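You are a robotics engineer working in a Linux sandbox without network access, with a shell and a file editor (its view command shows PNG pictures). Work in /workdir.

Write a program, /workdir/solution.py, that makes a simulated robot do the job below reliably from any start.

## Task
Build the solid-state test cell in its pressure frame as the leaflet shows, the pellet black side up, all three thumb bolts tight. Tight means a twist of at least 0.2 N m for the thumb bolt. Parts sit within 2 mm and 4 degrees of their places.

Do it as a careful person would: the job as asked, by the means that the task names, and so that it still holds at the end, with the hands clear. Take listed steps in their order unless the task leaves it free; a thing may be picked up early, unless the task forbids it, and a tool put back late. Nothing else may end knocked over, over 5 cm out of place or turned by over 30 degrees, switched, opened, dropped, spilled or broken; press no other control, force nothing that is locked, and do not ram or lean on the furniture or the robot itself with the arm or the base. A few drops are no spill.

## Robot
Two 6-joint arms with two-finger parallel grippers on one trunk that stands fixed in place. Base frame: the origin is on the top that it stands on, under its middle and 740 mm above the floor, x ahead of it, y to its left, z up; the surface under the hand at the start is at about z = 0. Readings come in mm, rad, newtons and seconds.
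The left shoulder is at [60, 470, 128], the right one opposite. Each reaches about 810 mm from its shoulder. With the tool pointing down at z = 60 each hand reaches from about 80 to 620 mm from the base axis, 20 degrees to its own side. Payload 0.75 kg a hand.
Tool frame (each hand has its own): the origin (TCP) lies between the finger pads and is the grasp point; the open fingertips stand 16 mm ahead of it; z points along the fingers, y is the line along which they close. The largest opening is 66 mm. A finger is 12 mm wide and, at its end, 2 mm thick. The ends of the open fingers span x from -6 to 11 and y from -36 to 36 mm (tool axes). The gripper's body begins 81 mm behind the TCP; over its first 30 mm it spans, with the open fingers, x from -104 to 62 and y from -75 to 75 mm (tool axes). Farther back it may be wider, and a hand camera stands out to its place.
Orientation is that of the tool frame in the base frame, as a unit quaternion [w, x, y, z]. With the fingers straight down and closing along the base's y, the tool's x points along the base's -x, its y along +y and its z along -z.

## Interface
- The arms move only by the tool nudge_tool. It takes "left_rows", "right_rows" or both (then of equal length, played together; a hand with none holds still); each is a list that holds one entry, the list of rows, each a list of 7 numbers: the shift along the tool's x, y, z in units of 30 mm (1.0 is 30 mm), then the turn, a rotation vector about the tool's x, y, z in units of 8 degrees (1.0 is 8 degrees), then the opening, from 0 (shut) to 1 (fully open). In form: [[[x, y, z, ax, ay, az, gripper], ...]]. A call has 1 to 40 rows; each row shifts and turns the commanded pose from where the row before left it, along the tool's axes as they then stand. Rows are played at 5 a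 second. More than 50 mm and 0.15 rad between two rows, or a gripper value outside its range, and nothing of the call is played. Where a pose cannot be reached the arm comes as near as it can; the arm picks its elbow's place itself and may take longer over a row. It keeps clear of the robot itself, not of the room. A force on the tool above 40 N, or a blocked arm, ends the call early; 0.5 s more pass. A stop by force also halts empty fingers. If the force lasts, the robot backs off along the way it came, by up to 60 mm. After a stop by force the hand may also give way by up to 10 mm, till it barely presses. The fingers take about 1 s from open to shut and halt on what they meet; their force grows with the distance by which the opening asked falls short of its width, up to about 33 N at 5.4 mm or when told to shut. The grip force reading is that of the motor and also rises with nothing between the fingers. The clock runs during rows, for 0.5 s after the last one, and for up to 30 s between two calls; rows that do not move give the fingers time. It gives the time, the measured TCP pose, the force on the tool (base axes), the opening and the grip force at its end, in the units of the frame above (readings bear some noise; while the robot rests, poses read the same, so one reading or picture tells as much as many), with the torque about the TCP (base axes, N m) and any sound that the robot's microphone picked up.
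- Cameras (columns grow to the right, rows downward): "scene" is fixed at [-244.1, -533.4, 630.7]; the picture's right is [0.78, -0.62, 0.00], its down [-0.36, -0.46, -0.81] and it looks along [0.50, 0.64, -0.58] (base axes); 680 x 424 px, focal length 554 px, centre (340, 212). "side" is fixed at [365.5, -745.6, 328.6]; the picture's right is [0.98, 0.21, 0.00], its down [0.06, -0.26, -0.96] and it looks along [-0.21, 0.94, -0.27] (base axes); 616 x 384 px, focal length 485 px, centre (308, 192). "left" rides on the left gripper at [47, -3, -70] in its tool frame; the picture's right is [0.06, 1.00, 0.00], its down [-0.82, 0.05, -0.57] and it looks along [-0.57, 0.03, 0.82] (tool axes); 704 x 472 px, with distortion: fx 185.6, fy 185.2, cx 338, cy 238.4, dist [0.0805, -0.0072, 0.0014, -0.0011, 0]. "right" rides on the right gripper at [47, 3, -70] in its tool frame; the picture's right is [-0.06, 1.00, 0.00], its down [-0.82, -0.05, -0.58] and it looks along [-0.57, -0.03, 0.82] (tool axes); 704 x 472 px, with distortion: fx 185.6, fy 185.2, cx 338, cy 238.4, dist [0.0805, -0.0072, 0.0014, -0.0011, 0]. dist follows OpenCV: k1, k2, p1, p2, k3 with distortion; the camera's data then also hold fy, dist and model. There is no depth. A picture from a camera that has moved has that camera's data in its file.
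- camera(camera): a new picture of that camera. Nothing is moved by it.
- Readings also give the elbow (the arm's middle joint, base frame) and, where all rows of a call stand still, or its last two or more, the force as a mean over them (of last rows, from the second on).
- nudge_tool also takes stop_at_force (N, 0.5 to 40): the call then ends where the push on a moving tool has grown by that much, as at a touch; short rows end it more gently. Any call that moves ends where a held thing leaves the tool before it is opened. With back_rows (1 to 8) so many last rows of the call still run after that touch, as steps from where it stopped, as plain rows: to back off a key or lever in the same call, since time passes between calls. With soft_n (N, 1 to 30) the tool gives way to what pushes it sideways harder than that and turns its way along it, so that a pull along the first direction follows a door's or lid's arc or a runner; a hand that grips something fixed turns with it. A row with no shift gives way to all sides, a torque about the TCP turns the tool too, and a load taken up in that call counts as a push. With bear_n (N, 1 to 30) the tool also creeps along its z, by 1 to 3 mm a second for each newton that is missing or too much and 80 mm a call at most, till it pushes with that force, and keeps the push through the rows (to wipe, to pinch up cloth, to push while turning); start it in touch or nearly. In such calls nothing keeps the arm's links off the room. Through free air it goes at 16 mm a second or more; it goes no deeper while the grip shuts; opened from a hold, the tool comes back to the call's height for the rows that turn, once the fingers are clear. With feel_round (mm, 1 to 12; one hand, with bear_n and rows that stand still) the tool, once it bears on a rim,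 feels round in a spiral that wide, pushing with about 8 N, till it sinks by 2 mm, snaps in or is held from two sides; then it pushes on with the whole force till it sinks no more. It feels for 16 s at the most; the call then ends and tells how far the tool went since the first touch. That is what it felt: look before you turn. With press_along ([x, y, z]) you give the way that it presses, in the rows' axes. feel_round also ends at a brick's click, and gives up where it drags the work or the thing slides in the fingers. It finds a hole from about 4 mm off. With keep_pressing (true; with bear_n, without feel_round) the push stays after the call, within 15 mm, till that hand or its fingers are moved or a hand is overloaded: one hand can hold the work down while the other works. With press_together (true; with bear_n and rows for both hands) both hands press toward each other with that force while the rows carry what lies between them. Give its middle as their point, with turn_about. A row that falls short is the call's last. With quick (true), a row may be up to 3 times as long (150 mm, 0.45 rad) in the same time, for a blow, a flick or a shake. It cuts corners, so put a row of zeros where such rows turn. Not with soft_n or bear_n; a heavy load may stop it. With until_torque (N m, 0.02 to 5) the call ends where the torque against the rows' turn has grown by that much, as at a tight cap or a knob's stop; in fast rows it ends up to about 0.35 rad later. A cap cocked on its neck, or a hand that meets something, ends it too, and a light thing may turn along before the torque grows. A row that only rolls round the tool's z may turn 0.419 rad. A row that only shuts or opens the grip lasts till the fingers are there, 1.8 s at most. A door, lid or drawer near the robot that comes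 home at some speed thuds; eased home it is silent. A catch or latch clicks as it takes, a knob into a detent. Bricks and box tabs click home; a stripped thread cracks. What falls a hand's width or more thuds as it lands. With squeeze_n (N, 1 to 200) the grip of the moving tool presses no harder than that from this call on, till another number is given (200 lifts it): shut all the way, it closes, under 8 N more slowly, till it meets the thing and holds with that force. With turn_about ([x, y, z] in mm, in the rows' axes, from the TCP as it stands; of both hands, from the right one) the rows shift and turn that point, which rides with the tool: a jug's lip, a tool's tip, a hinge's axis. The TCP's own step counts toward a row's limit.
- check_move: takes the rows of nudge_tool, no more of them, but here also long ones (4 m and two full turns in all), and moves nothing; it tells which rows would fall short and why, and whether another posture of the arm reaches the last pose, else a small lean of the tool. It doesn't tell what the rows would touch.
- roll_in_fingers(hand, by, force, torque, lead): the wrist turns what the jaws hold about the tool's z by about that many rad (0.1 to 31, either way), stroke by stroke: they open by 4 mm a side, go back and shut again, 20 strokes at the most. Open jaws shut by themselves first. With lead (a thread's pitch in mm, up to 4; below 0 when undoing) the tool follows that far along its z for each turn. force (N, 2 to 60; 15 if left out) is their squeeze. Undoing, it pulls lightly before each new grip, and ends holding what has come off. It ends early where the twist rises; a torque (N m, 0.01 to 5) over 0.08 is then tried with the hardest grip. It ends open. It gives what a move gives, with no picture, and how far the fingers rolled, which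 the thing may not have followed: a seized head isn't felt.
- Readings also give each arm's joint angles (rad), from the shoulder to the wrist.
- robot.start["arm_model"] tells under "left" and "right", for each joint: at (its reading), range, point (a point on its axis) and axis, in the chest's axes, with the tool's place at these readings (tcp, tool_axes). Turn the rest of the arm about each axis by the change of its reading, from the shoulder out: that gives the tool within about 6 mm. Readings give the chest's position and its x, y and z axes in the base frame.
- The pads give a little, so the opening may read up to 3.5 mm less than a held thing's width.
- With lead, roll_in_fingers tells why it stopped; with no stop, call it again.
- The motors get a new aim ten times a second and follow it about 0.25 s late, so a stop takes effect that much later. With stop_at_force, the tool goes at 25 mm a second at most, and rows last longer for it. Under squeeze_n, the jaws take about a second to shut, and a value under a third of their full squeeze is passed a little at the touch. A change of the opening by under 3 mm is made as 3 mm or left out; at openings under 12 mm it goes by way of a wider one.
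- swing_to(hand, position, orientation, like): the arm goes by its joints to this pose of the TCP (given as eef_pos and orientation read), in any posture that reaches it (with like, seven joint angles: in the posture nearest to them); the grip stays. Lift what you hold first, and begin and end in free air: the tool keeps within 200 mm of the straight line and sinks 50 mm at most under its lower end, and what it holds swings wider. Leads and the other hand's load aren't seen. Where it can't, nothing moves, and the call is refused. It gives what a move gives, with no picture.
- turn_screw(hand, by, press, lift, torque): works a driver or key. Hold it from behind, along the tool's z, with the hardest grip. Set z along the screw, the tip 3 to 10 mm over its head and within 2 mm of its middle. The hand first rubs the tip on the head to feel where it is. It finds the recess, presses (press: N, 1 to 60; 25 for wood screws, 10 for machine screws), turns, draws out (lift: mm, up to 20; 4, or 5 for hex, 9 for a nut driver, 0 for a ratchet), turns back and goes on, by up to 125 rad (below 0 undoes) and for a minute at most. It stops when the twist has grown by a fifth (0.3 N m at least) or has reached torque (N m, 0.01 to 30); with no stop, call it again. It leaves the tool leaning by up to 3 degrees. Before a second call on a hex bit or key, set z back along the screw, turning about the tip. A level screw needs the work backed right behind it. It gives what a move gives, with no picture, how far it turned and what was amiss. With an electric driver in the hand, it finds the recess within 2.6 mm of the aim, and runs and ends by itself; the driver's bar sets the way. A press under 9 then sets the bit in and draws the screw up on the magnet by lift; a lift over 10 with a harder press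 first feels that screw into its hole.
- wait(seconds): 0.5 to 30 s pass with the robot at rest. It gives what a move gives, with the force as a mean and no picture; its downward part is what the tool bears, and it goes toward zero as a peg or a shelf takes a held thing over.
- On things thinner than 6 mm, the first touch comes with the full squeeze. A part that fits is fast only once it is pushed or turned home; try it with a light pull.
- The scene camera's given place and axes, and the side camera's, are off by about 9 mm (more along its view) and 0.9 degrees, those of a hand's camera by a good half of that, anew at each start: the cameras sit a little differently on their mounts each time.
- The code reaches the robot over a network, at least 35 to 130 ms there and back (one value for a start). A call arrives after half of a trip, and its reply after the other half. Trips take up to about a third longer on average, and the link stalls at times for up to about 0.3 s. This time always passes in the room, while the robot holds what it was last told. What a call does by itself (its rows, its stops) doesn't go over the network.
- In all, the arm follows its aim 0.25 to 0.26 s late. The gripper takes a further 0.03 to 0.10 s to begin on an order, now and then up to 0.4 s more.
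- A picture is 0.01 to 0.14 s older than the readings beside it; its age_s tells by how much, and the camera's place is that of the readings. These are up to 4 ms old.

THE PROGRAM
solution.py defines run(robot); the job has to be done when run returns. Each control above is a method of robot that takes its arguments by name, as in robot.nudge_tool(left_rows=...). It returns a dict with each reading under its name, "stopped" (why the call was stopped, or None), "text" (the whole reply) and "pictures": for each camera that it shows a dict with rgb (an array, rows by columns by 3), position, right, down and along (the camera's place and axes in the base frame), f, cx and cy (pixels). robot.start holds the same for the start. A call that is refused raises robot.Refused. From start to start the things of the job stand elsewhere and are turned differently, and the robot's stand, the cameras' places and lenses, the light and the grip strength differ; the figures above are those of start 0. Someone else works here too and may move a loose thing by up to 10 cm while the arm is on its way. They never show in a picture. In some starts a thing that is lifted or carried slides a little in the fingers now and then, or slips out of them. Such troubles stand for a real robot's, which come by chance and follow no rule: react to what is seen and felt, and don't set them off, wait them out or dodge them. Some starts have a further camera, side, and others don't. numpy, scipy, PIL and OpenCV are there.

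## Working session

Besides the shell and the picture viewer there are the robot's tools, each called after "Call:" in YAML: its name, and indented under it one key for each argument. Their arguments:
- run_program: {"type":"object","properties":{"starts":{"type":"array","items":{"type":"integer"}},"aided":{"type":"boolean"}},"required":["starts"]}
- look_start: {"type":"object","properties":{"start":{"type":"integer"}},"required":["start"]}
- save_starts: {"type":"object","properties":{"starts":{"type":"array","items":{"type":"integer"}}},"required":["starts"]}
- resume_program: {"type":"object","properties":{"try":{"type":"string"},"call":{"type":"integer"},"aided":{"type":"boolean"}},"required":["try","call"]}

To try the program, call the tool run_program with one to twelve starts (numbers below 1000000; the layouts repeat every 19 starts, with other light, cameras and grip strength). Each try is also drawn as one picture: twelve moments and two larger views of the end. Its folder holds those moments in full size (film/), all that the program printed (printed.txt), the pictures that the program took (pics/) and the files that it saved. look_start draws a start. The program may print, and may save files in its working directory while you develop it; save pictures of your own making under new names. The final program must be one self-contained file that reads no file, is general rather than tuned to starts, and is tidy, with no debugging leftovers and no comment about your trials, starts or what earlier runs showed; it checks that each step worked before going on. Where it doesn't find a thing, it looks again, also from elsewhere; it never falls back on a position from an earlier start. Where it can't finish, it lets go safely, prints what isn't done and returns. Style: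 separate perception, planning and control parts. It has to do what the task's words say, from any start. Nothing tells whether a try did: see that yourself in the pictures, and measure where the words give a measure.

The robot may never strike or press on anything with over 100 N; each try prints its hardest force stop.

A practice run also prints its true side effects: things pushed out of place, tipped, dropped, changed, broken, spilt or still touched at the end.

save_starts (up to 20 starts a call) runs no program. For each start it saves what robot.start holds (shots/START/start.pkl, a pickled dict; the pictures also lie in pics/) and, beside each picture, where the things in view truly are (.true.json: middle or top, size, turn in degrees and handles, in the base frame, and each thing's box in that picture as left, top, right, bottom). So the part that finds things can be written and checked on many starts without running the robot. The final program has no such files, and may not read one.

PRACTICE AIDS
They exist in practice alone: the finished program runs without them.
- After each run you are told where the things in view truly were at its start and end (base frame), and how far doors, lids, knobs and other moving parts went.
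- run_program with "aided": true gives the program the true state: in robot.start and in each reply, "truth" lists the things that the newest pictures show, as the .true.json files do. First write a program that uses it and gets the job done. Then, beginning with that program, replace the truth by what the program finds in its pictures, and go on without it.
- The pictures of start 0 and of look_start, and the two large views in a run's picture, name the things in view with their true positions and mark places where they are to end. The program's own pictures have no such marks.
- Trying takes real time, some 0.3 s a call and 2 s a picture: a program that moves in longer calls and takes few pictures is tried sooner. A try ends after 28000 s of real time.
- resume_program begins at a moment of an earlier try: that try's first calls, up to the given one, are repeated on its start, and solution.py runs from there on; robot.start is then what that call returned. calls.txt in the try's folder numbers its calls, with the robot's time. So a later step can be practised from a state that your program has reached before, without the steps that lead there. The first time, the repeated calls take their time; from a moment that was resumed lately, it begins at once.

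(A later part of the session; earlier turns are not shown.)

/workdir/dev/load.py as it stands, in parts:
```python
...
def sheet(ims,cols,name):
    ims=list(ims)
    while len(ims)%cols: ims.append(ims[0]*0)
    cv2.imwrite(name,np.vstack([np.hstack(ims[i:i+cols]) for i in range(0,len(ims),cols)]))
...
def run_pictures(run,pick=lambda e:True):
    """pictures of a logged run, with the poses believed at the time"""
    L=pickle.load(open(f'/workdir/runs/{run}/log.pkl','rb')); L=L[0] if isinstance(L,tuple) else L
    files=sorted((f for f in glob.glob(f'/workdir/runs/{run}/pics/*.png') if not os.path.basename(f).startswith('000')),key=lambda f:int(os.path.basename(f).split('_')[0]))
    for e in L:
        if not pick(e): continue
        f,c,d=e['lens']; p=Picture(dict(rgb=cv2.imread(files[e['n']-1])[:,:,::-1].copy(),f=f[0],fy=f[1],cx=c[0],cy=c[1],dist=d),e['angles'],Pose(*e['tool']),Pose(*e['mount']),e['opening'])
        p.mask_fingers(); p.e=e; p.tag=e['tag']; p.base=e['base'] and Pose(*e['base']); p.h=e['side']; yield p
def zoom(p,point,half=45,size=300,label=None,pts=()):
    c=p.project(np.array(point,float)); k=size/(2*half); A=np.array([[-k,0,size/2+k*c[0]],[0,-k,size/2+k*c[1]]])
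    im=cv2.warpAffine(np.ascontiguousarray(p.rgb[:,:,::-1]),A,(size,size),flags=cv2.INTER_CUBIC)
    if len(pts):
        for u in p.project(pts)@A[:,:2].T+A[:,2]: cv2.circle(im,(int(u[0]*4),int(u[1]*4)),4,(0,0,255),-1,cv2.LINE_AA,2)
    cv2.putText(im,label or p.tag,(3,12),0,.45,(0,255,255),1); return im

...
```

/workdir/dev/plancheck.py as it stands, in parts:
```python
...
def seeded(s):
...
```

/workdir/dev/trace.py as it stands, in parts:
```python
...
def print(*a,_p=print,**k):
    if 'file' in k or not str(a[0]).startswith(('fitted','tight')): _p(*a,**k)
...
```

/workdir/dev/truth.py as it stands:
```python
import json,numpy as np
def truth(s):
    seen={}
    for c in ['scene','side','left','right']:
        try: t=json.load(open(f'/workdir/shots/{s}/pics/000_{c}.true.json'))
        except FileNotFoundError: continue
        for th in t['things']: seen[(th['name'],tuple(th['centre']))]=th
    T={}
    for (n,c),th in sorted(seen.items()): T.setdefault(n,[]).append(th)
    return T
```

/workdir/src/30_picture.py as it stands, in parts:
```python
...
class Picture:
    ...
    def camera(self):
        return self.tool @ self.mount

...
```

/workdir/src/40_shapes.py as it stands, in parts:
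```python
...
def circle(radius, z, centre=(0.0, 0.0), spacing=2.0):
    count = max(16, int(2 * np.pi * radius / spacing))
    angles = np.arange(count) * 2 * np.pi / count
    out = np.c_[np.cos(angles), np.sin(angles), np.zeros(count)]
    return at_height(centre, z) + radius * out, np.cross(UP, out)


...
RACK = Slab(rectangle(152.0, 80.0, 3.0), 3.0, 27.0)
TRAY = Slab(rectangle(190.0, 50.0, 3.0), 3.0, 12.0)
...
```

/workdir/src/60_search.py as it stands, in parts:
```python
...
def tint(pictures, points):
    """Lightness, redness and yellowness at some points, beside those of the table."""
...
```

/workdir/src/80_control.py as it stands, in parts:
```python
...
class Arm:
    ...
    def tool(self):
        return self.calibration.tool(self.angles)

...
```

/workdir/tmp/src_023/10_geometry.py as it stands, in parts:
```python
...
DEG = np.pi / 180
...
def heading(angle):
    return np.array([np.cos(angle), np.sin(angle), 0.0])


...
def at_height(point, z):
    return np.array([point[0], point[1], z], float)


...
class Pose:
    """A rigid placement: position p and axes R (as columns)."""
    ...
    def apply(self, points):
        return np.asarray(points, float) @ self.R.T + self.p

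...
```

```bash
cd /workdir; cat dev/trace.py; cat dev/ed.py; cat dev/plancheck.py; cat dev/load.py; ls dev; ls runs 2>/dev/null | tail -30; ls
```

```text
import pickle,sys,traceback
LOG,MOVES=[],[]; NOTES=open('notes.txt','w'); JOB=[]
def fmt(x): return np.round(x,2).tolist() if isinstance(x,(np.ndarray,float)) else x
def note(*a): print('%4d'%JOB[0].arms[0].link.readings['time_s'],*map(fmt,a),flush=True,file=NOTES)
def hook(owner,name,after=None,before=None):
    f=owner[name] if isinstance(owner,dict) else getattr(owner,name)
    def g(*a,**k):
        b=before and before(*a,**k); r=f(*a,**k)
        if after: after(r,b,*a,**k)
        return r
    owner.__setitem__(name,g) if isinstance(owner,dict) else setattr(owner,name,g)
def logged_look(p,_,arm):
    w=JOB[0].world; fr=sys._getframe(2); tag=fr.f_code.co_name+'<'+fr.f_back.f_code.co_name
    LOG.append(dict(n=len(LOG)+1,tag=tag,side=arm.side,angles=p.angles,tool=(p.tool.p,p.tool.R),mount=(p.mount.p,p.mount.R),opening=p.opening,lens=(p.focal,p.centre,p.distortion),
        base=w.base and (w.base.p,w.base.R),things=[(t.kind.name,t.pose.p,t.pose.R,t.fitted is not None) for t in w.things],fixtures=[(v.p,v.R) for v in w.fixtures.values()],
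        hold=arm.hold and (arm.hold.kind.name,arm.hold.pose.p,arm.hold.pose.R),t=arm.link.readings['time_s'],step=JOB[0].to_fit[0][0].name if JOB[0].to_fit else 'tighten'))
G=globals(); N=lambda:'#%d'%len(LOG)
hook(Arm,'look',logged_look)
for n in('swing','play'): hook(Arm,n,lambda r,b,arm,aim,n=n,**k:MOVES.append((n,arm.side,b[0],arm.aimed,b[1],arm.angles,arm.link.readings['time_s'],arm.hold and arm.hold.kind.name,arm.bias.copy(),arm.reading('moment'),arm.reading('force'),arm.calibration.values.copy())),lambda arm,*a,**k:(arm.aimed,arm.angles))
hook(Arm,'check',None,lambda arm,r:r['stopped'] and note('STOP',r['stopped'][:170]))
hook(Link,'call',lambda r,b,link,name,**k:[note('SOUND',l) for l in r['text'].split('\n') if 'sound' in l.lower() or 'hear' in l.lower()])
hook(Scout,'take_stock',lambda r,b,s:note('stock',len(s.world.things),len(s.world.fixtures),[len(a.calibration.base_sightings) for a in s.arms]))
hook(Scout,'survey',lambda r,b,s:note('survey',s.world.base.p,s.world.base.yaw/DEG,[len(a.calibration.base_sightings) for a in s.arms],[fmt(a.calibration.values[:6]/DEG) for a in s.arms]))
hook(Scout,'find',lambda r,b,s,t:note('found',t.kind.name,t.pose.p,'from',b),lambda s,t:t.pose.p)
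hook(G,'search',lambda r,b,p,shape,*a,**k:note('  search',round(shape.radius),shape.height,r.support,r.pose and r.pose.p))
hook(G,'see_loose',lambda r,b,p,t,pl,w,s,hd:note('  loose',N(),r.pose.p-pl.p,r.support,r.points,tint([p],r.pose.apply(LOOKS[t.kind.shape].probe)) if s>5 else ''))
hook(G,'see_held',lambda r,b,p,h,w:note('  held',N(),p.tool.R.T@(p.tool@h.pose).change_to(r.pose)[:3],p.tool.R.T@(p.tool@h.pose).change_to(r.pose)[3:]/DEG,r.support,r.points,'z',r.pose.p[2]))
hook(G,'see_base',lambda r,b,p,w,*a:note('  base',N(),r and np.r_[w.base.change_to(r.pose if hasattr(r,'pose') else r)[:3],wrap(r.yaw-w.base.yaw)/DEG]))
hook(G,'see_fitted',lambda r,b,p,t,ex,w,*a,**k:note('  fitted',t[0].kind.name,w.base.local(r.pose.p),r.pose.tilt/DEG,r.support,r.points))
hook(Fitter,'take',lambda r,b,f,t:note('  hold',t.arm.hold.pose.p,t.arm.opening,t.arm.reading('finger_force')),lambda f,t:note('TAKE',t.thing.kind.name,t.arm.side,round(t.lean/DEG),t.thing.pose.p,'to',t.place.p))
def fed(r,b,f,arm,tool,depth):
    pt=arm.hold.pose.p; D=[np.r_[arm.calibration.tool(m[5]).apply(pt)-tool.apply(pt),m[10][2]] for m in MOVES[b:] if m[0]=='swing']
    note('  feed',round(depth,1),len(D),'end %.1f(%.1f,%.1f)%.0fN |'%(D[-1][2],D[-1][0],D[-1][1],D[-1][3]),' '.join('%.1f(%.1f,%.1f)%.0f'%(d[2],d[0],d[1],d[3]) for d in D))
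hook(Arm,'feel_floor',lambda r,b,arm,*a:note('  floor',r,arm.reading('force')[2]))
hook(Fitter,'feed',fed,lambda *a:len(MOVES))
hook(G,'see_bolt_tip',lambda r,b,ps,bolt:note('  tip',N(),r.p-bolt.p))
hook(Fitter,'drop_in',lambda r,b,f,arm:note('  drop_in',r,arm.opening))
hook(Fitter,'check_seat',lambda r,b,f,t,*a:note('SEAT',t.kind.name,r))
hook(G,'search_leaflet',lambda r,b,*a:note('  leaflet',r.support,r.pose and np.r_[r.pose.p[:2],r.pose.yaw/DEG]))
hook(Turner,'tighten',None,lambda t:note('TIGHTEN',t.arm.side,t.strokes.lean/DEG,(t.strokes.first-t.strokes.last)/DEG))
hook(Turner,'watch',lambda r,b,t:note('  bolt',N(),r))
hook(Arm,'turn',lambda r,b,arm,way,tq:note('  turn',r,round(wrap(yaw_and_lean(arm.tool)[0]-yaw_and_lean(way[-1])[0])/DEG),arm.reading('moment'),arm.miss(way[-1],HUB),arm.opening))
hook(Turner,'torque_up',lambda r,b,t:note('  torque',r,' '.join('%.1f:%.2f'%(wrap(yaw_and_lean(t.arm.calibration.tool(m[5]))[0]-t.strokes.first)/DEG,m[9][2]) for m in MOVES[b:] if m[0]=='swing')),lambda t:len(MOVES))
hook(Job,'recover',None,lambda j,t:note('RECOVER',t))
hook(Job,'give_up',None,lambda j,t:note('GIVE UP',t))
hook(Job,'__init__',lambda r,b,j,robot:JOB.append(j))
def print(*a,_p=print,**k):
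    if 'file' in k or not str(a[0]).startswith(('fitted','tight')): _p(*a,**k)
_run=run
def run(robot):
    try: _run(robot); note('END')
    finally: pickle.dump((LOG,MOVES),open('log.pkl','wb'))
def edit(f,*pairs):
    s=open('/workdir/src/'+f).read()
    for a,b in pairs:
        assert s.count(a)==1,(f,a,s.count(a)); s=s.replace(a,b)
    open('/workdir/src/'+f,'w').write(s)
exec(open('/workdir/dev/load.py').read()); exec(open('/workdir/dev/truth.py').read()); import time
NAMES={'white insulator cup':Kinds.cup,'steel piston':Kinds.steel_piston,'cell body':Kinds.body,'steel jacket':Kinds.jacket,'brass piston':Kinds.brass_piston,'black insulator cap':Kinds.cap,'pressure plate':Kinds.plate}
def seeded(s):
    class R: start=pickle.load(open(f'/workdir/shots/{s}/start.pkl','rb'))
    j=Job(R); w=j.world; T=truth(s); T2=truth((s+19)%38)
    for n in T2:
        if len(T.get(n,[]))<len(T2[n]): T[n]=T2[n]
    t=T['pressure frame base'][0]; w.move_base(Pose(t['centre'],rot_z(t['yaw']*DEG)))
    for n,k in NAMES.items():
        t=T[n][0]; Rz=rot_z(t['yaw']*DEG); w.things.append(Thing(k,Pose(at_height(t['centre']+(Rz@[0,-11.25,0] if k is Kinds.plate else np.zeros(3)),0),Rz)))
    ry=rot_z(T['spacer sleeve'][0]['yaw']*DEG); ty=rot_z(T['cell pellet'][0]['yaw']*DEG)
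    w.fixtures[RACK]=Pose(at_height(np.mean([t['centre'] for t in T['spacer sleeve']],0)+ry@[0,25,0],0),ry); w.fixtures[TRAY]=Pose(at_height(T['cell pellet'][0]['centre']+ty@[21.5,0,0],0),ty)
    for h,c in CONTENTS.items(): w.things+=[Thing(k,w.fixtures[h]@Pose(p),h) for k,p in c]
    try: l=pickle.load(open('/workdir/tmp/leaflets.pkl','rb'))[s%19]; w.fixtures[LEAFLET]=Pose(*l)
    except Exception: pass
    return j
if __name__=='__main__':
  for s in map(int,sys.argv[1:]):
    j=seeded(s); w=j.world; j.put_far_places_first(); out=[]; t0=time.time()
    class F:
        def take(self,t):
            self.t=t; a=t.arm; g=gripping(t.thing.kind,t.thing.pose.p+UP*lift_off(t.thing.kind),t.take_yaw,t.lean)
            if a.planner.route(a.planner.parking,g,OPEN) is None: out.append('NOWAY')
        def set_down(self,arm,place,*a): self.t.thing.pose=Pose(place.p,self.t.thing.pose.R); out.append('F%s%d>'%(arm.side[0],round(self.t.lean/DEG)))
        def insert(self,t,spot): t.thing.fitted=Pose(at_height(spot,t.thing.kind.seat)); w.move_base(w.base); out.append('%s:%s%d'%(t.thing.kind.name.split()[-1][:4],t.arm.side[0],round(t.lean/DEG)))
    j.fitter=F()
    for k,p in j.to_fit:
        try: j.fit(k,p) or j.fit(k,p)
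        except Trouble as e:
            out.append(k.name.upper()+':NONE'); th=[t for t in w.things if t.kind is k and t.fitted is None][0]; th.fitted=Pose(at_height(p,k.seat)); w.move_base(w.base)
    for b in w.fitted(BOLT):
        st=plan_strokes(j.arms,w,b); out.append('T%s%d/%d'%(st.arm.side[0],round(st.lean/DEG),round((st.first-st.last)/DEG)) if st else 'T:NONE')
    print(s,'L' if LEAFLET in w.fixtures else '-',' '.join(out),'%.0fs'%(time.time()-t0),flush=True)
import glob,pickle,sys
for f in sorted(glob.glob('/workdir/src/*.py')): exec(compile(open(f).read(),f,'exec'))
np.set_printoptions(linewidth=220,suppress=True,precision=2)
def old_pictures(run):
    """pictures of the early data runs with nominal poses"""
    L=pickle.load(open(f'/workdir/runs/{run}/log.pkl','rb')); st=L[0]['r']; last=st; out=[]
    K={h:Kinematics(st['arm_model'][h],np.array([0,0,128.])) for h in('left','right')}
    rd=lambda r,h:np.array(r[h+'_joint angles'])[JOINTS]*K[h].signs
    M={h:Pose(st[h+'_eef_pos'],Rotation.from_quat(np.roll(st[h+'_orientation'],-1)).as_matrix()).inverse()@camera_pose(st['pictures'][h]) for h in K}
    for e in L:
        if 'left_eef_pos' in e['r']: last=e['r']
        if e['call']=='camera' and e['kw']['camera'] in K:
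            h=e['kw']['camera']; a=rd(last,h)
            p=Picture(e['r']['pictures'][h],a,K[h].forward(a),M[h],last[h+'_opening']); p.h=h; p.tag=e['tag']; p.truth=e['r'].get('truth'); out.append(p)
    return out,K,M,st
def sheet(ims,cols,name):
    ims=list(ims)
    while len(ims)%cols: ims.append(ims[0]*0)
    cv2.imwrite(name,np.vstack([np.hstack(ims[i:i+cols]) for i in range(0,len(ims),cols)]))
def crop(pic,pts,size=300,half=None,extra=(),centre=None):
    uv=pic.project(pts); c=(uv.min(0)+uv.max(0))/2 if centre is None else centre; half=half or np.ptp(uv,axis=0).max()/2+8; k=size/(2*half)
    A=np.array([[k,0,size/2-k*c[0]],[0,k,size/2-k*c[1]]]); im=cv2.warpAffine(np.ascontiguousarray(pic.rgb[:,:,::-1]),A,(size,size),flags=cv2.INTER_CUBIC)
    for col,P in[((0,0,255),pts)]+list(extra):
        if len(P):
            for u in pic.project(P)@A[:,:2].T+A[:,2]: cv2.circle(im,(int(u[0]*4),int(u[1]*4)),4,col,-1,cv2.LINE_AA,2)
    return im

def old_calibrated(st_,fingers=True):
    P,K,M,st=old_pictures(f'011_start{st_}'); C={h:Calibration(K[h],M[h]) for h in K}
    t=[t for t in st['truth'] if t['name']=='pressure frame base'][0]; base=Pose(at_height(t['centre'],0),rot_z(t['yaw']*DEG))
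    def update():
        for p in P: p.tool=C[p.h].tool(p.angles); p.mount=C[p.h].mount; p.mask_fingers()
    if fingers:
        for h in K:
            for p in [p for p in P if p.h==h and p.tag=='survey'][:2]:
                f=find_fingertips(p)
                if f.support>.6: C[h].note_fingers(p,f)
        base=calibrate(list(C.values()),base)
    update()
    for search,doubt in((35,[15]*3+[.05]*3),(4,[3]*3+[.02]*3)):
        for h in K: C[h].base_sightings=[]
        for p in P:
            f=fit_pose(p,BASE,base,doubt,search); p.basefit=f
            if f.support*f.points>(100 if search>10 else 70) and f.support>.75: C[p.h].note_base(p,f)
        base=calibrate(list(C.values()),base); update()
    return P,C,base,st
def calibrated_pictures():
    D=pickle.load(open('/workdir/tmp/cal.pkl','rb'))
    for s,(P,base,truth) in D.items():
        for p in P: p.start=s; p.base=base; yield p
def revive(p):
    q=Picture(dict(rgb=p.rgb,f=p.focal[0],fy=p.focal[1],cx=p.centre[0],cy=p.centre[1],dist=p.distortion),p.angles,p.tool,p.mount,p.opening); q.mask_fingers()
    for k in('tag','truth','h','start','base'): setattr(q,k,getattr(p,k,None))
    return q

import os
def run_pictures(run,pick=lambda e:True):
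    """pictures of a logged run, with the poses believed at the time"""
    L=pickle.load(open(f'/workdir/runs/{run}/log.pkl','rb')); L=L[0] if isinstance(L,tuple) else L
    files=sorted((f for f in glob.glob(f'/workdir/runs/{run}/pics/*.png') if not os.path.basename(f).startswith('000')),key=lambda f:int(os.path.basename(f).split('_')[0]))
    for e in L:
        if not pick(e): continue
        f,c,d=e['lens']; p=Picture(dict(rgb=cv2.imread(files[e['n']-1])[:,:,::-1].copy(),f=f[0],fy=f[1],cx=c[0],cy=c[1],dist=d),e['angles'],Pose(*e['tool']),Pose(*e['mount']),e['opening'])
        p.mask_fingers(); p.e=e; p.tag=e['tag']; p.base=e['base'] and Pose(*e['base']); p.h=e['side']; yield p
def zoom(p,point,half=45,size=300,label=None,pts=()):
    c=p.project(np.array(point,float)); k=size/(2*half); A=np.array([[-k,0,size/2+k*c[0]],[0,-k,size/2+k*c[1]]])
    im=cv2.warpAffine(np.ascontiguousarray(p.rgb[:,:,::-1]),A,(size,size),flags=cv2.INTER_CUBIC)
    if len(pts):
        for u in p.project(pts)@A[:,:2].T+A[:,2]: cv2.circle(im,(int(u[0]*4),int(u[1]*4)),4,(0,0,255),-1,cv2.LINE_AA,2)
    cv2.putText(im,label or p.tag,(3,12),0,.45,(0,255,255),1); return im

def survey_set(run,calibrated=True):
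    """survey pictures with the run's final calibration recovered from its logged base pictures"""
    s=int(run.split('start')[1]); st=pickle.load(open(f'/workdir/shots/{s if s<38 else s%19}/start.pkl','rb'))
    class R: start=st
    W=World(); L=Link(R); A={h:Arm(L,h,W) for h in('left','right')}
    P=list(run_pictures(run,lambda e:e['tag'] in('survey','fingers','base')))
    for h in A: A[h].calibration.nominal_mount=[p for p in P if p.h==h][0].mount
    for p in P: p.arm=A[p.h]
    def update():
        for p in P: p.tool=p.arm.calibration.tool(p.angles); p.mount=p.arm.calibration.mount; p.mask_fingers()
    update()
    for p in P:
        if p.tag=='fingers':
            f=find_fingertips(p)
            if f.support>.6: p.arm.calibration.note_fingers(p,f)
    C=[a.calibration for a in A.values()]; base=calibrate(C,P[0].base); update()
    if calibrated:
        for search,doubt in((35,[15]*3+[.05]*3),(4,[3]*3+[.02]*3)):
            for c in C: c.base_sightings=[]
            for p in P:
                if p.tag=='base' or calibrated=='all':
                    f=fit_pose(p,BASE,base,doubt,search)
                    if f.support*f.points>70 and f.support>.7: p.arm.calibration.note_base(p,f)
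            base=calibrate(C,base); update()
    return P,A,base
an1.py
an10.py
an11.py
an12.py
an13.py
an14.py
an15.py
an16.py
an17.py
an18.py
an19.py
an2.py
an20.py
an21.py
an22.py
an23.py
an24.py
an25.py
an26.py
an27.py
an28.py
an2b.py
an3.py
an30.py
an31.py
an32.py
an33.py
an34.py
an35.py
an36.py
an37.py
an38.py
an39.py
an4.py
an40.py
an41.py
an42.py
an5.py
an6.py
an7.py
an8.py
an9.py
base_lib.py
data.py
e1.py
e10.py
e11.py
e12.py
e13.py
e2.py
e3.py
e4.py
e5.py
e6.py
e7.py
e8.py
e9.py
ed.py
fit0.py
geo.py
job1.py
job2.py
lay.py
lint.py
load.py
mk.sh
mon.sh
plancheck.py
stats.py
trace.py
truth.py
v1.py
v2.py
z.py
zb.py
zh.py
zm.py
zp.py
zt.py
021_start1
021_start12
021_start16
021_start18
021_start8
022_start19
022_start22
023_start38
023_start39
023_start40
023_start41
023_start46
023_start49
023_start50
023_start53
023_start54
023_start55
024_start0
025_start57
025_start58
025_start59
025_start60
025_start62
025_start64
025_start68
025_start69
025_start70
025_start72
025_start74
025_start75
__pycache__
dev
notes.txt
pics
runs
shots
solution.py
src
start0
tmp
```

```bash
cd /workdir; cat dev/an40.py; cat > dev/an43.py <<'E'
exec(open('/workdir/dev/load.py').read())
for run in sorted(glob.glob('/workdir/runs/02[235]_*')):
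    run=os.path.basename(run); out=[]
    if not os.path.exists(f'/workdir/runs/{run}/log.pkl'): continue
    for p in run_pictures(run,lambda e:e['hold'] and 'ring' in e['hold'][0] and e['tag'].startswith('watch_hold')):
        pose=p.tool@Pose(*p.e['hold'][1:]); t=tint([p],pose.apply(circle(9,4)[0])); out.append('%s%d:%.2f'%(p.e['hold'][0][0],p.e['n'],t[1]))
    s=[]
    for p in run_pictures(run,lambda e:'ring' in e['step'] and e['tag'].startswith('insert')):
        z=43. if p.e['step'][0]=='l' else 82.2
        t=tint([p],p.base.apply(circle(9,z)[0])); s.append('%s%d:%.2f'%(p.e['step'][0],p.e['n'],t[1]))
    print(run[2:],' '.join(out[:14]),'|',' '.join(s))
E
python3 dev/an43.py
```

```text
exec(open('/workdir/dev/load.py').read())
# bore before and after the pellet, ring seats
ims=[]
for run in sorted(glob.glob('runs/025_start*/log.pkl'))+sorted(glob.glob('runs/023_start*/log.pkl')):
    run=run.split('/')[1]; L=pickle.load(open(f'runs/{run}/log.pkl','rb'))[0]
    j=[e['n'] for e in L if e['step']=='steel jacket' and e['tag'].startswith('insert')][-1:]
    p=[e['n'] for e in L if e['step']=='pellet' and e['tag'].startswith('insert')][-1:]
    if not(j and p): continue
    P=list(run_pictures(run,lambda e:e['n'] in j+p))
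    out=[]
    for q in P:
        c=at_height(q.base.p,78.5); s=q.camera.p-c; mid=c+s*(-3.7/s[2])*0
        pts=at_height(q.base.p,78.5)+ circle(2.0,0)[0]+np.r_[s[:2]*3.5/s[2],0]
        out.append(tint([q],pts)); ims.append(zoom(q,c,32,160,run[-2:]+' %d'%np.degrees(np.arccos(s[2]/np.linalg.norm(s))),pts[::4]))
    print(run,out)
sheet(ims,10,'tmp/z.png')
2_start19 l52:0.81 l53:0.79 l54:0.81 l55:0.85 u85:0.87 u86:0.86 | 
2_start22 l52:0.78 l53:0.71 u76:0.81 u77:0.80 | 
3_start38 l52:0.78 l53:0.80 | l54:0.73
3_start39 l52:0.90 l53:0.82 l69:0.83 | 
3_start40 l52:0.79 l53:0.76 | l54:0.72
3_start41 l62:0.77 l63:0.71 u86:0.75 u87:0.79 u88:0.80 u89:0.79 u90:0.78 u91:0.80 u92:0.79 u93:0.79 u94:0.77 u95:0.79 u96:0.79 u97:0.78 | l64:0.72 u120:0.81
3_start46 l56:0.83 l57:0.83 | l58:0.81
3_start49 l56:0.90 l57:0.85 | l58:0.84
3_start50 l56:0.85 l57:0.80 u82:0.85 u83:0.85 | l58:0.74 u84:0.84
3_start53 l56:0.85 l57:0.82 u80:0.84 u81:0.84 | l58:0.79 u82:0.85
3_start54 l56:0.83 l57:0.80 u82:0.81 u83:0.82 u84:0.82 u85:0.84 u86:0.83 u87:0.84 u88:0.82 u89:0.84 u90:0.85 u91:0.83 u92:0.80 u93:0.80 | l58:0.80 u101:0.81
3_start55 l46:0.80 | 
5_start57 l56:0.10 l66:0.84 l94:0.87 l110:0.81 l114:0.09 l124:0.10 l134:0.77 l135:0.83 l136:0.75 l137:0.82 l138:0.80 l139:0.82 l140:0.81 | 
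5_start58 l52:0.90 l53:0.89 | l54:0.87
5_start59 l52:0.80 l53:0.85 u80:0.10 u81:0.24 | l54:0.68 u82:0.23
5_start60 l52:0.09 l80:0.69 l81:0.71 l91:0.88 l92:0.80 u140:0.86 u141:0.85 u142:0.85 u143:0.88 u144:0.85 | u145:0.84
5_start62 l52:0.84 l53:0.74 | l54:0.80
5_start64 l55:0.83 l56:0.80 u79:0.10 u80:0.25 u81:0.24 | l57:0.81 u82:0.24
5_start68 l52:0.88 l53:0.85 u88:0.13 u89:0.25 | l54:0.84 u90:0.26
5_start69 l56:0.07 l68:0.87 l94:0.09 l134:0.11 l160:0.87 l161:0.82 l169:0.66 l173:0.08 l174:0.10 | l175:0.10
5_start70 l70:0.10 l80:0.85 l108:0.84 l118:0.85 l119:0.83 l120:0.81 l121:0.82 l122:0.86 l123:0.84 l124:0.85 l125:0.86 l126:0.86 l127:0.85 l128:0.85 | 
5_start72 l56:0.83 l57:0.79 u80:0.10 u81:0.25 | l58:0.80 u82:0.26
5_start74 l46:0.87 l47:0.76 u74:0.16 u75:0.26 | l48:0.78 u76:0.25
5_start75 l58:0.07 l86:0.07 l124:0.78 l152:0.72 l162:0.01 l169:0.89 l179:0.81 l180:0.90 l181:0.89 l182:0.79 l183:0.81 l184:0.82 l185:0.80 l186:0.84 | 
```

```bash
cd /workdir; cat > dev/an44.py <<'E'
exec(open('/workdir/dev/load.py').read())
def probe(q,c):
    s=q.camera.p-c; a=np.arctan2(-s[1],-s[0]); pts=np.array([c+r*heading(a+d) for r in(3.6,4.3,5.0) for d in np.linspace(-.5,.5,5)])
    return pts,np.degrees(np.arccos(s[2]/np.linalg.norm(s)))
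ims=[]
for run in sorted(glob.glob('runs/02[235]_start*/log.pkl')):
    run=run.split('/')[1]; L=pickle.load(open(f'runs/{run}/log.pkl','rb')); L=L[0] if isinstance(L,tuple) else L
    j=[e['n'] for e in L if e['step']=='steel jacket' and e['tag'].startswith('insert')][-1:]
    p=[e['n'] for e in L if e['step']=='pellet' and (e['tag'].startswith('insert') or e['tag'].startswith('visit<look_round'))][-3:]
    out=[]
    for q in run_pictures(run,lambda e:e['n'] in j+p):
        body=[t for t in q.e['things'] if t[0]=='cell body'][0][1]
        c=at_height(body,71.0); pts,ang=probe(q,c); t=tint([q],pts)
        out.append('%s%d(%d°) %.2f %.2f %.2f'%(q.e['step'][-6:-5].upper()+q.tag[0],q.e['n'],ang,*t)); ims.append(zoom(q,c,28,128,run[-2:]+' %d'%q.e['n'],pts[::2]))
    if out: print(run[2:],' | '.join(out))
sheet(ims[:60],10,'tmp/z.png')
E
python3 dev/an44.py
```

```text
3_start39 Ji89(32°) -1.75 0.32 0.27 | Pv118(10°) -0.57 0.16 -0.03 | Pv119(5°) -0.59 0.16 0.01 | Pv120(15°) -0.87 0.23 0.15
3_start40 Ji70(21°) -1.33 0.26 0.27
3_start41 Ji76(20°) -1.28 0.22 0.25 | Pi82(16°) -1.17 0.12 -0.09
3_start46 Ji70(18°) -1.08 0.25 0.20 | Pi76(15°) -1.12 0.17 -0.05
3_start50 Ji70(16°) -0.76 0.19 0.06 | Pi78(14°) -1.03 0.15 -0.06
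3_start53 Ji70(25°) -1.33 0.26 0.35 | Pi76(21°) -1.23 0.12 -0.07
3_start54 Ji70(32°) -2.08 0.30 0.31 | Pi78(16°) -1.52 0.12 -0.08
5_start58 Ji70(11°) -0.39 0.12 -0.03 | Pv115(8°) -0.91 0.19 0.07 | Pv116(9°) -0.88 0.23 0.15 | Pv117(8°) -1.02 0.12 -0.07
5_start59 Ji70(22°) -1.35 0.25 0.25 | Pi76(19°) -1.12 0.14 -0.07
5_start60 Ji126(21°) -1.31 0.26 0.29 | Pi132(19°) -1.16 0.13 -0.08
5_start62 Ji66(24°) -0.97 0.27 0.27 | Pv111(9°) -0.30 0.13 -0.06 | Pv112(8°) -0.43 0.16 -0.02 | Pv113(8°) -0.79 0.15 0.02
5_start64 Ji69(22°) -1.11 0.29 0.26 | Pi75(19°) -1.54 0.11 -0.05
5_start68 Ji78(17°) -0.86 0.24 0.17 | Pi84(14°) -1.10 0.12 -0.10
5_start72 Ji70(22°) -1.26 0.26 0.34 | Pi76(19°) -1.27 0.15 -0.01
5_start74 Ji60(9°) -0.40 0.14 -0.06 | Pi70(26°) -1.19 0.14 -0.07
```

View /workdir/tmp/z.png

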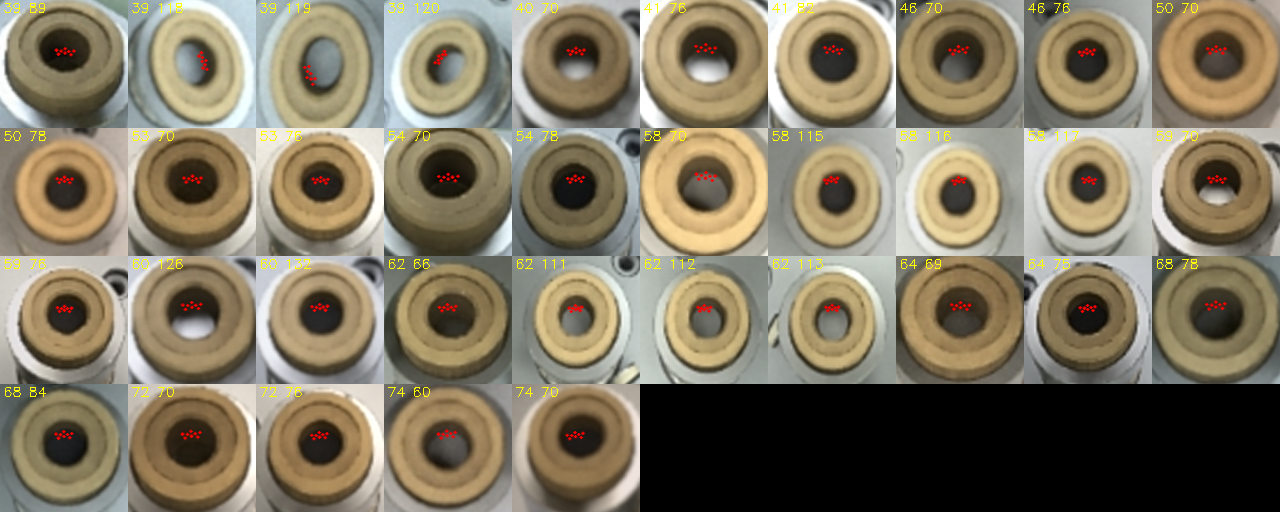

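```bash
cd /workdir; ls runs/025_start57; for r in runs/02[1235]_*; do grep -H "left the tool" $r/notes.txt 2>/dev/null | cut -c1-60 | while read l; do t=$(echo "$l" | sed 's/.*txt: *\([0-9]*\).*/\1/'); echo "$r $t $(awk -v t=$t '$1<=t && $2=="TAKE"{l=$0} END{print l}' $r/notes.txt | cut -c1-80) | $(awk -v t=$t '$1>t && ($2=="found"||$2=="GIVE"){print; exit}' $r/notes.txt | cut -c1-100)"; done; done
```

```text
calls.txt
film
film.png
log.pkl
notes.txt
pics
printed.txt
solution.py
runs/021_start12   | 
runs/023_start39 478  450 TAKE lower seal ring right 0 [186.18, -69.32, 65.0] to [186.28, -66.64, 39. |  728 found pellet [209.89, -37.9, 21.0] from [191.97, -59.61, 22.14]
runs/023_start39 478  450 TAKE lower seal ring right 0 [186.18, -69.32, 65.0] to [186.28, -66.64, 39. |  728 found pellet [209.89, -37.9, 21.0] from [191.97, -59.61, 22.14]
runs/023_start39 700  673 TAKE pellet left 8 [294.92, 161.94, 22.0] to [186.2, -66.64, 65.0] |  728 found pellet [209.89, -37.9, 21.0] from [191.97, -59.61, 22.14]
runs/023_start39 700  673 TAKE pellet left 8 [294.92, 161.94, 22.0] to [186.2, -66.64, 65.0] |  728 found pellet [209.89, -37.9, 21.0] from [191.97, -59.61, 22.14]
runs/023_start41 254  233 TAKE steel piston left 0 [212.92, 311.98, 0.0] to [227.84, 4.33, 27.0] |  273 found steel piston [242.79, 209.78, 0.0] from [248.69, 150.3, 0.88]
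runs/023_start41 254  233 TAKE steel piston left 0 [212.92, 311.98, 0.0] to [227.84, 4.33, 27.0] |  273 found steel piston [242.79, 209.78, 0.0] from [248.69, 150.3, 0.88]
runs/023_start41 955  936 TAKE brass piston left 0 [529.87, 303.1, 0.0] to [227.3, 4.31, 71.0] |  982 found brass piston [532.78, 300.7, 2.44] from [532.96, 303.11, 2.44]
runs/023_start41 955  936 TAKE brass piston left 0 [529.87, 303.1, 0.0] to [227.3, 4.31, 71.0] |  982 found brass piston [532.78, 300.7, 2.44] from [532.96, 303.11, 2.44]
runs/023_start46 535  521 TAKE upper seal ring left -4 [310.43, 250.23, 22.0] to [150.14, 83.44, 78.2 |  555 found upper seal ring [310.89, 248.4, 21.66] from [311.74, 246.88, 21.66]
runs/023_start46 535  521 TAKE upper seal ring left -4 [310.43, 250.23, 22.0] to [150.14, 83.44, 78.2 |  555 found upper seal ring [310.89, 248.4, 21.66] from [311.74, 246.88, 21.66]
runs/023_start46 577  555 TAKE upper seal ring left -4 [310.89, 248.4, 21.66] to [150.14, 83.44, 78.2 |  597 found upper seal ring [310.77, 248.41, 21.38] from [310.37, 248.1, 21.38]
runs/023_start46 577  555 TAKE upper seal ring left -4 [310.89, 248.4, 21.66] to [150.14, 83.44, 78.2 |  597 found upper seal ring [310.77, 248.41, 21.38] from [310.37, 248.1, 21.38]
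runs/023_start46 613  597 TAKE upper seal ring left -4 [310.77, 248.41, 21.38] to [150.14, 83.44, 78. |  633 found upper seal ring [310.57, 249.14, 21.41] from [311.22, 247.33, 21.41]
runs/023_start46 613  597 TAKE upper seal ring left -4 [310.77, 248.41, 21.38] to [150.14, 83.44, 78. |  633 found upper seal ring [310.57, 249.14, 21.41] from [311.22, 247.33, 21.41]
runs/023_start46 655  633 TAKE upper seal ring left -4 [310.57, 249.14, 21.41] to [150.14, 83.44, 78. |  682 found upper seal ring [156.47, 87.39, 81.0] from [150.34, 83.31, 21.44]
runs/023_start46 655  633 TAKE upper seal ring left -4 [310.57, 249.14, 21.41] to [150.14, 83.44, 78. |  682 found upper seal ring [156.47, 87.39, 81.0] from [150.34, 83.31, 21.44]
runs/023_start50 2528 1050 TAKE thumb bolt right 20 [350.98, -141.37, 3.5] to [184.56, 73.25, 14.3] | 
runs/023_start50 2528 1050 TAKE thumb bolt right 20 [350.98, -141.37, 3.5] to [184.56, 73.25, 14.3] | 
runs/023_start50 2581 1050 TAKE thumb bolt right 20 [350.98, -141.37, 3.5] to [184.56, 73.25, 14.3] | 
runs/023_start50 2581 1050 TAKE thumb bolt right 20 [350.98, -141.37, 3.5] to [184.56, 73.25, 14.3] | 
runs/023_start55 366  338 TAKE lower seal ring right 8 [229.44, 101.18, -0.47] to [156.11, -13.49, 39 |  393 found lower seal ring [234.25, 101.51, -0.41] from [233.5, 101.26, -0.41]
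runs/023_start55 366  338 TAKE lower seal ring right 8 [229.44, 101.18, -0.47] to [156.11, -13.49, 39 |  393 found lower seal ring [234.25, 101.51, -0.41] from [233.5, 101.26, -0.41]
runs/025_start57 408  353 TAKE lower seal ring left 12 [325.65, 212.9, 12.0] to [244.57, 105.16, 39.0 |  516 found lower seal ring [321.71, 255.97, 27.0] from [244.58, 105.27, 39.0]
runs/025_start57 408  353 TAKE lower seal ring left 12 [325.65, 212.9, 12.0] to [244.57, 105.16, 39.0 |  516 found lower seal ring [321.71, 255.97, 27.0] from [244.58, 105.27, 39.0]
runs/025_start57 580  516 TAKE lower seal ring left 0 [321.71, 255.97, 27.0] to [244.58, 105.27, 39.0 |  614 found lower seal ring [225.61, 117.97, 21.0] from [244.58, 105.22, 39.0]
runs/025_start57 580  516 TAKE lower seal ring left 0 [321.71, 255.97, 27.0] to [244.58, 105.27, 39.0 |  614 found lower seal ring [225.61, 117.97, 21.0] from [244.58, 105.22, 39.0]
runs/025_start57 840  780 TAKE lower seal ring left -8 [127.86, 122.63, 0.0] to [244.37, 105.48, 39.0 |  874 found lower seal ring [126.09, 124.61, 0.0] from [244.7, 105.33, 39.0]
runs/025_start57 840  780 TAKE lower seal ring left -8 [127.86, 122.63, 0.0] to [244.37, 105.48, 39.0 |  874 found lower seal ring [126.09, 124.61, 0.0] from [244.7, 105.33, 39.0]
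runs/025_start57 1060  874 TAKE lower seal ring left 12 [126.09, 124.61, 0.0] to [244.7, 105.33, 39.0] | 1094 found lower seal ring [243.15, 104.48, 39.0] from [244.88, 105.32, 39.0]
runs/025_start57 1060  874 TAKE lower seal ring left 12 [126.09, 124.61, 0.0] to [244.7, 105.33, 39.0] | 1094 found lower seal ring [243.15, 104.48, 39.0] from [244.88, 105.32, 39.0]
runs/025_start58 542  504 TAKE pellet left 8 [294.05, 163.21, 22.0] to [186.7, -65.04, 65.0] |  570 found pellet [185.87, -64.03, 81.0] from [189.1, -63.86, 22.0]
runs/025_start58 542  504 TAKE pellet left 8 [294.05, 163.21, 22.0] to [186.7, -65.04, 65.0] |  570 found pellet [185.87, -64.03, 81.0] from [189.1, -63.86, 22.0]
runs/025_start60 499  407 TAKE lower seal ring left 0 [362.21, 197.83, 27.0] to [227.38, 4.71, 39.0] |  532 found lower seal ring [226.14, 5.14, 65.0] from [227.61, 4.54, 39.0]
runs/025_start60 499  407 TAKE lower seal ring left 0 [362.21, 197.83, 27.0] to [227.38, 4.71, 39.0] |  532 found lower seal ring [226.14, 5.14, 65.0] from [227.61, 4.54, 39.0]
runs/025_start60 618  532 TAKE lower seal ring right 0 [226.14, 5.14, 65.0] to [227.61, 4.54, 39.0] |  967 found upper seal ring [356.6, 148.66, 12.0] from [364.44, 197.22, 22.0]
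runs/025_start60 618  532 TAKE lower seal ring right 0 [226.14, 5.14, 65.0] to [227.61, 4.54, 39.0] |  967 found upper seal ring [356.6, 148.66, 12.0] from [364.44, 197.22, 22.0]
runs/025_start62 487  450 TAKE pellet left 0 [372.37, 216.9, 22.0] to [277.99, -30.31, 65.0] |  506 found pellet [373.47, 216.16, 22.0] from [371.71, 217.59, 22.0]
runs/025_start62 487  450 TAKE pellet left 0 [372.37, 216.9, 22.0] to [277.99, -30.31, 65.0] |  506 found pellet [373.47, 216.16, 22.0] from [371.71, 217.59, 22.0]
runs/025_start62 531  506 TAKE pellet left 0 [373.47, 216.16, 22.0] to [277.99, -30.31, 65.0] |  551 found pellet [373.64, 217.38, 22.0] from [373.19, 216.99, 22.0]
runs/025_start62 531  506 TAKE pellet left 0 [373.47, 216.16, 22.0] to [277.99, -30.31, 65.0] |  551 found pellet [373.64, 217.38, 22.0] from [373.19, 216.99, 22.0]
runs/025_start62 582  551 TAKE pellet left 0 [373.64, 217.38, 22.0] to [277.99, -30.31, 65.0] |  604 found pellet [278.35, -31.16, 81.0] from [276.93, -29.01, 22.0]
runs/025_start62 582  551 TAKE pellet left 0 [373.64, 217.38, 22.0] to [277.99, -30.31, 65.0] |  604 found pellet [278.35, -31.16, 81.0] from [276.93, -29.01, 22.0]
runs/025_start64 845  826 TAKE pressure plate right 0 [248.18, -307.71, 0.0] to [286.18, 15.29, 101.0 |  864 found pressure plate [250.97, -312.04, 0.0] from [250.33, -301.48, 0.0]
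runs/025_start64 845  826 TAKE pressure plate right 0 [248.18, -307.71, 0.0] to [286.18, 15.29, 101.0 |  864 found pressure plate [250.97, -312.04, 0.0] from [250.33, -301.48, 0.0]
runs/025_start64 881  864 TAKE pressure plate right 0 [250.97, -312.04, 0.0] to [286.18, 15.29, 101.0 |  901 found pressure plate [249.34, -310.34, 0.0] from [249.55, -313.35, 0.0]
runs/025_start64 881  864 TAKE pressure plate right 0 [250.97, -312.04, 0.0] to [286.18, 15.29, 101.0 |  901 found pressure plate [249.34, -310.34, 0.0] from [249.55, -313.35, 0.0]
runs/025_start68 445  421 TAKE steel jacket left 65 [-63.89, 171.28, 0.0] to [130.0, 275.0, 0.0] |  455 found steel jacket [-61.59, 176.91, 0.0] from [-64.4, 169.61, 0.0]
runs/025_start68 445  421 TAKE steel jacket left 65 [-63.89, 171.28, 0.0] to [130.0, 275.0, 0.0] |  455 found steel jacket [-61.59, 176.91, 0.0] from [-64.4, 169.61, 0.0]
runs/025_start69 430  384 TAKE lower seal ring left -8 [272.86, 198.57, 12.0] to [140.19, 78.8, 39.0] |  535 found lower seal ring [272.74, 244.53, 27.0] from [139.75, 78.94, 39.0]
runs/025_start69 430  384 TAKE lower seal ring left -8 [272.86, 198.57, 12.0] to [140.19, 78.8, 39.0] |  535 found lower seal ring [272.74, 244.53, 27.0] from [139.75, 78.94, 39.0]
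runs/025_start69 835  765 TAKE lower seal ring left -16 [139.47, 71.97, 39.0] to [139.84, 78.62, 39.0 |  938 found lower seal ring [272.2, 245.18, 27.0] from [140.07, 78.92, 39.0]
runs/025_start69 835  765 TAKE lower seal ring left -16 [139.47, 71.97, 39.0] to [139.84, 78.62, 39.0 |  938 found lower seal ring [272.2, 245.18, 27.0] from [140.07, 78.92, 39.0]
runs/025_start69 1022  938 TAKE lower seal ring left -8 [272.2, 245.18, 27.0] to [140.07, 78.92, 39.0] | 1049 found lower seal ring [113.66, 95.41, 21.0] from [139.88, 78.81, 39.0]
runs/025_start69 1022  938 TAKE lower seal ring left -8 [272.2, 245.18, 27.0] to [140.07, 78.92, 39.0] | 1049 found lower seal ring [113.66, 95.41, 21.0] from [139.88, 78.81, 39.0]
runs/025_start69 1198 1175 TAKE lower seal ring left -8 [130.98, 199.5, 0.0] to [139.75, 79.12, 39.0] | 
runs/025_start69 1198 1175 TAKE lower seal ring left -8 [130.98, 199.5, 0.0] to [139.75, 79.12, 39.0] | 
runs/025_start70 524  455 TAKE lower seal ring left -8 [329.17, 83.2, 12.0] to [194.29, -53.7, 39.0] |  650 found lower seal ring [323.28, 121.23, 27.0] from [194.35, -53.69, 39.0]
runs/025_start70 524  455 TAKE lower seal ring left -8 [329.17, 83.2, 12.0] to [194.29, -53.7, 39.0] |  650 found lower seal ring [323.28, 121.23, 27.0] from [194.35, -53.69, 39.0]
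runs/025_start70 722  650 TAKE lower seal ring left 0 [323.28, 121.23, 27.0] to [194.35, -53.69, 39.0 |  763 found lower seal ring [164.27, -51.12, 21.0] from [194.1, -53.7, 39.0]
runs/025_start70 722  650 TAKE lower seal ring left 0 [323.28, 121.23, 27.0] to [194.35, -53.69, 39.0 |  763 found lower seal ring [164.27, -51.12, 21.0] from [194.1, -53.7, 39.0]
runs/025_start72 1007  989 TAKE thumb bolt right 20 [282.07, -244.1, 3.5] to [278.91, 56.55, 14.3] | 1027 found thumb bolt [276.75, -239.29, 3.5] from [281.42, -242.24, 3.5]
runs/025_start72 1007  989 TAKE thumb bolt right 20 [282.07, -244.1, 3.5] to [278.91, 56.55, 14.3] | 1027 found thumb bolt [276.75, -239.29, 3.5] from [281.42, -242.24, 3.5]
runs/025_start75 255  235 TAKE steel piston left 0 [195.54, 225.95, 0.0] to [297.63, -35.66, 27.0] |  275 found steel piston [210.81, 202.68, 0.0] from [233.2, 141.17, 0.0]
runs/025_start75 255  235 TAKE steel piston left 0 [195.54, 225.95, 0.0] to [297.63, -35.66, 27.0] |  275 found steel piston [210.81, 202.68, 0.0] from [233.2, 141.17, 0.0]
runs/025_start75 818  768 TAKE lower seal ring left 0 [426.76, 125.52, 12.0] to [297.34, -35.21, 39.0 |  943 found lower seal ring [419.42, 173.84, 27.0] from [297.54, -35.25, 39.0]
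runs/025_start75 818  768 TAKE lower seal ring left 0 [426.76, 125.52, 12.0] to [297.34, -35.21, 39.0 |  943 found lower seal ring [419.42, 173.84, 27.0] from [297.54, -35.25, 39.0]
runs/025_start75 1016  943 TAKE lower seal ring left 0 [419.42, 173.84, 27.0] to [297.54, -35.25, 39.0 | 1060 found lower seal ring [289.62, -13.38, 21.0] from [297.9, -35.54, 39.0]
runs/025_start75 1016  943 TAKE lower seal ring left 0 [419.42, 173.84, 27.0] to [297.54, -35.25, 39.0 | 1060 found lower seal ring [289.62, -13.38, 21.0] from [297.9, -35.54, 39.0]
runs/025_start75 1204 1148 TAKE lower seal ring right 0 [297.27, -33.07, 65.0] to [297.9, -35.54, 39.0 | 1239 found lower seal ring [289.64, -13.79, 21.0] from [297.59, -35.44, 39.0]
runs/025_start75 1204 1148 TAKE lower seal ring right 0 [297.27, -33.07, 65.0] to [297.9, -35.54, 39.0 | 1239 found lower seal ring [289.64, -13.79, 21.0] from [297.59, -35.44, 39.0]
runs/025_start75 1533 1239 TAKE lower seal ring left -16 [289.64, -13.79, 21.0] to [297.59, -35.44, 39 | 
```

```bash
cd /workdir; cat dev/truth.py dev/an41.py; python3 - <<'E'
exec(open('/workdir/dev/plancheck.py').read().split("if __name__")[0])
for s in (4,9,11):
    j=seeded(s); w=j.world
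    print(s,'base',w.base.p,'rack',w.fixtures[RACK].p,w.fixtures[RACK].yaw/DEG,'tray',w.fixtures[TRAY].p,[(t.kind.name,t.pose.p[:2].round()) for t in w.things[:7]])
k=j.arms[0].kinematics; print(k.upper,k.fore,k.hand,k.shoulder,j.arms[1].kinematics.shoulder)
E
```

```text
import json,numpy as np
def truth(s):
    seen={}
    for c in ['scene','side','left','right']:
        try: t=json.load(open(f'/workdir/shots/{s}/pics/000_{c}.true.json'))
        except FileNotFoundError: continue
        for th in t['things']: seen[(th['name'],tuple(th['centre']))]=th
    T={}
    for (n,c),th in sorted(seen.items()): T.setdefault(n,[]).append(th)
    return T
exec(open('/workdir/dev/plancheck.py').read().split("if __name__")[0])
j=seeded(11); w=j.world; pl=[t for t in w.things if t.kind is Kinds.plate][0]; print(pl.pose.p)
LOG,M=pickle.load(open('runs/025_start68/log.pkl','rb'))
print([t[1] for t in LOG[-1]['things'] if t[0]=='pressure plate'])
a=j.arms[1]; cloud=w.cloud([pl]); p0=pl.pose.p.copy()
for cal in (0,1):
  if cal: a.calibration.values=[m for m in M if m[1]=='right'][-1][11]; p0=[t[1] for t in LOG[-1]['things'] if t[0]=='pressure plate'][0]
  print(cal,[(round(l/DEG),round(y/DEG)) for c,y,l in a.planner.grips(pl.kind,p0,LEANS,35,34,cloud)])
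  yaws=-(np.pi/2-TURN_INWARD)+np.arange(24)*15*DEG
  for lean in (35,45,50,54,58,63,68):
    o=[]
    for y in np.arange(120,220,7.5)*DEG:
        t=gripping(pl.kind,p0,y,lean*DEG); an=a.calibration.angles_for(t)
        ok=a.planner.reaches(t,.012); ok2=a.planner.reaches(t.shifted(UP*35),.012)
        bad='' if an is None else ''.join(str(i) for i in range(6) if not a.kinematics.low[i]+.03<an[i]<a.kinematics.high[i]-.03)
        o.append('%d:%s'%(y/DEG,'%d/%d'%(finger_clearance(t,34,cloud),arm_clearance(a.kinematics,t,cloud)) if ok and ok2 else 'x'+bad))
    print(lean,' '.join(o))
print(a.kinematics.low/DEG,a.kinematics.high/DEG)
4 base [210. -86.   0.] rack [ 248.36 -281.58    0.  ] -99.0 tray [273.62 111.5    0.  ] [('white cup', array([186.,  81.])), ('steel piston', array([192., 316.])), ('cell body', array([-49., 221.])), ('steel jacket', array([ 74., 168.])), ('brass piston', array([159., 165.])), ('black cap', array([ 410., -360.])), ('pressure plate', array([ -85., -161.]))]
9 base [ 154. -108.    0.] rack [ 268.12 -411.2     0.  ] -102.0 tray [283.29 131.97   0.  ] [('white cup', array([-72., -84.])), ('steel piston', array([-20., 182.])), ('cell body', array([112.,  31.])), ('steel jacket', array([292., -43.])), ('brass piston', array([466., 100.])), ('black cap', array([ 357., -233.])), ('pressure plate', array([  -5., -313.]))]
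11 base [177. -76.   0.] rack [ 164.51 -284.37    0.  ] -112.0 tray [200.  136.5   0. ] [('white cup', array([ 46., 242.])), ('steel piston', array([330., 239.])), ('cell body', array([229., 313.])), ('steel jacket', array([-66., 168.])), ('brass piston', array([104., 138.])), ('black cap', array([87., 44.])), ('pressure plate', array([ -36., -316.]))]
[ 59.51   0.   300.01] 300.02388238271965 199.65332454031414 [ 59.9 470.  128. ] [  59.9 -470.   128. ]
```

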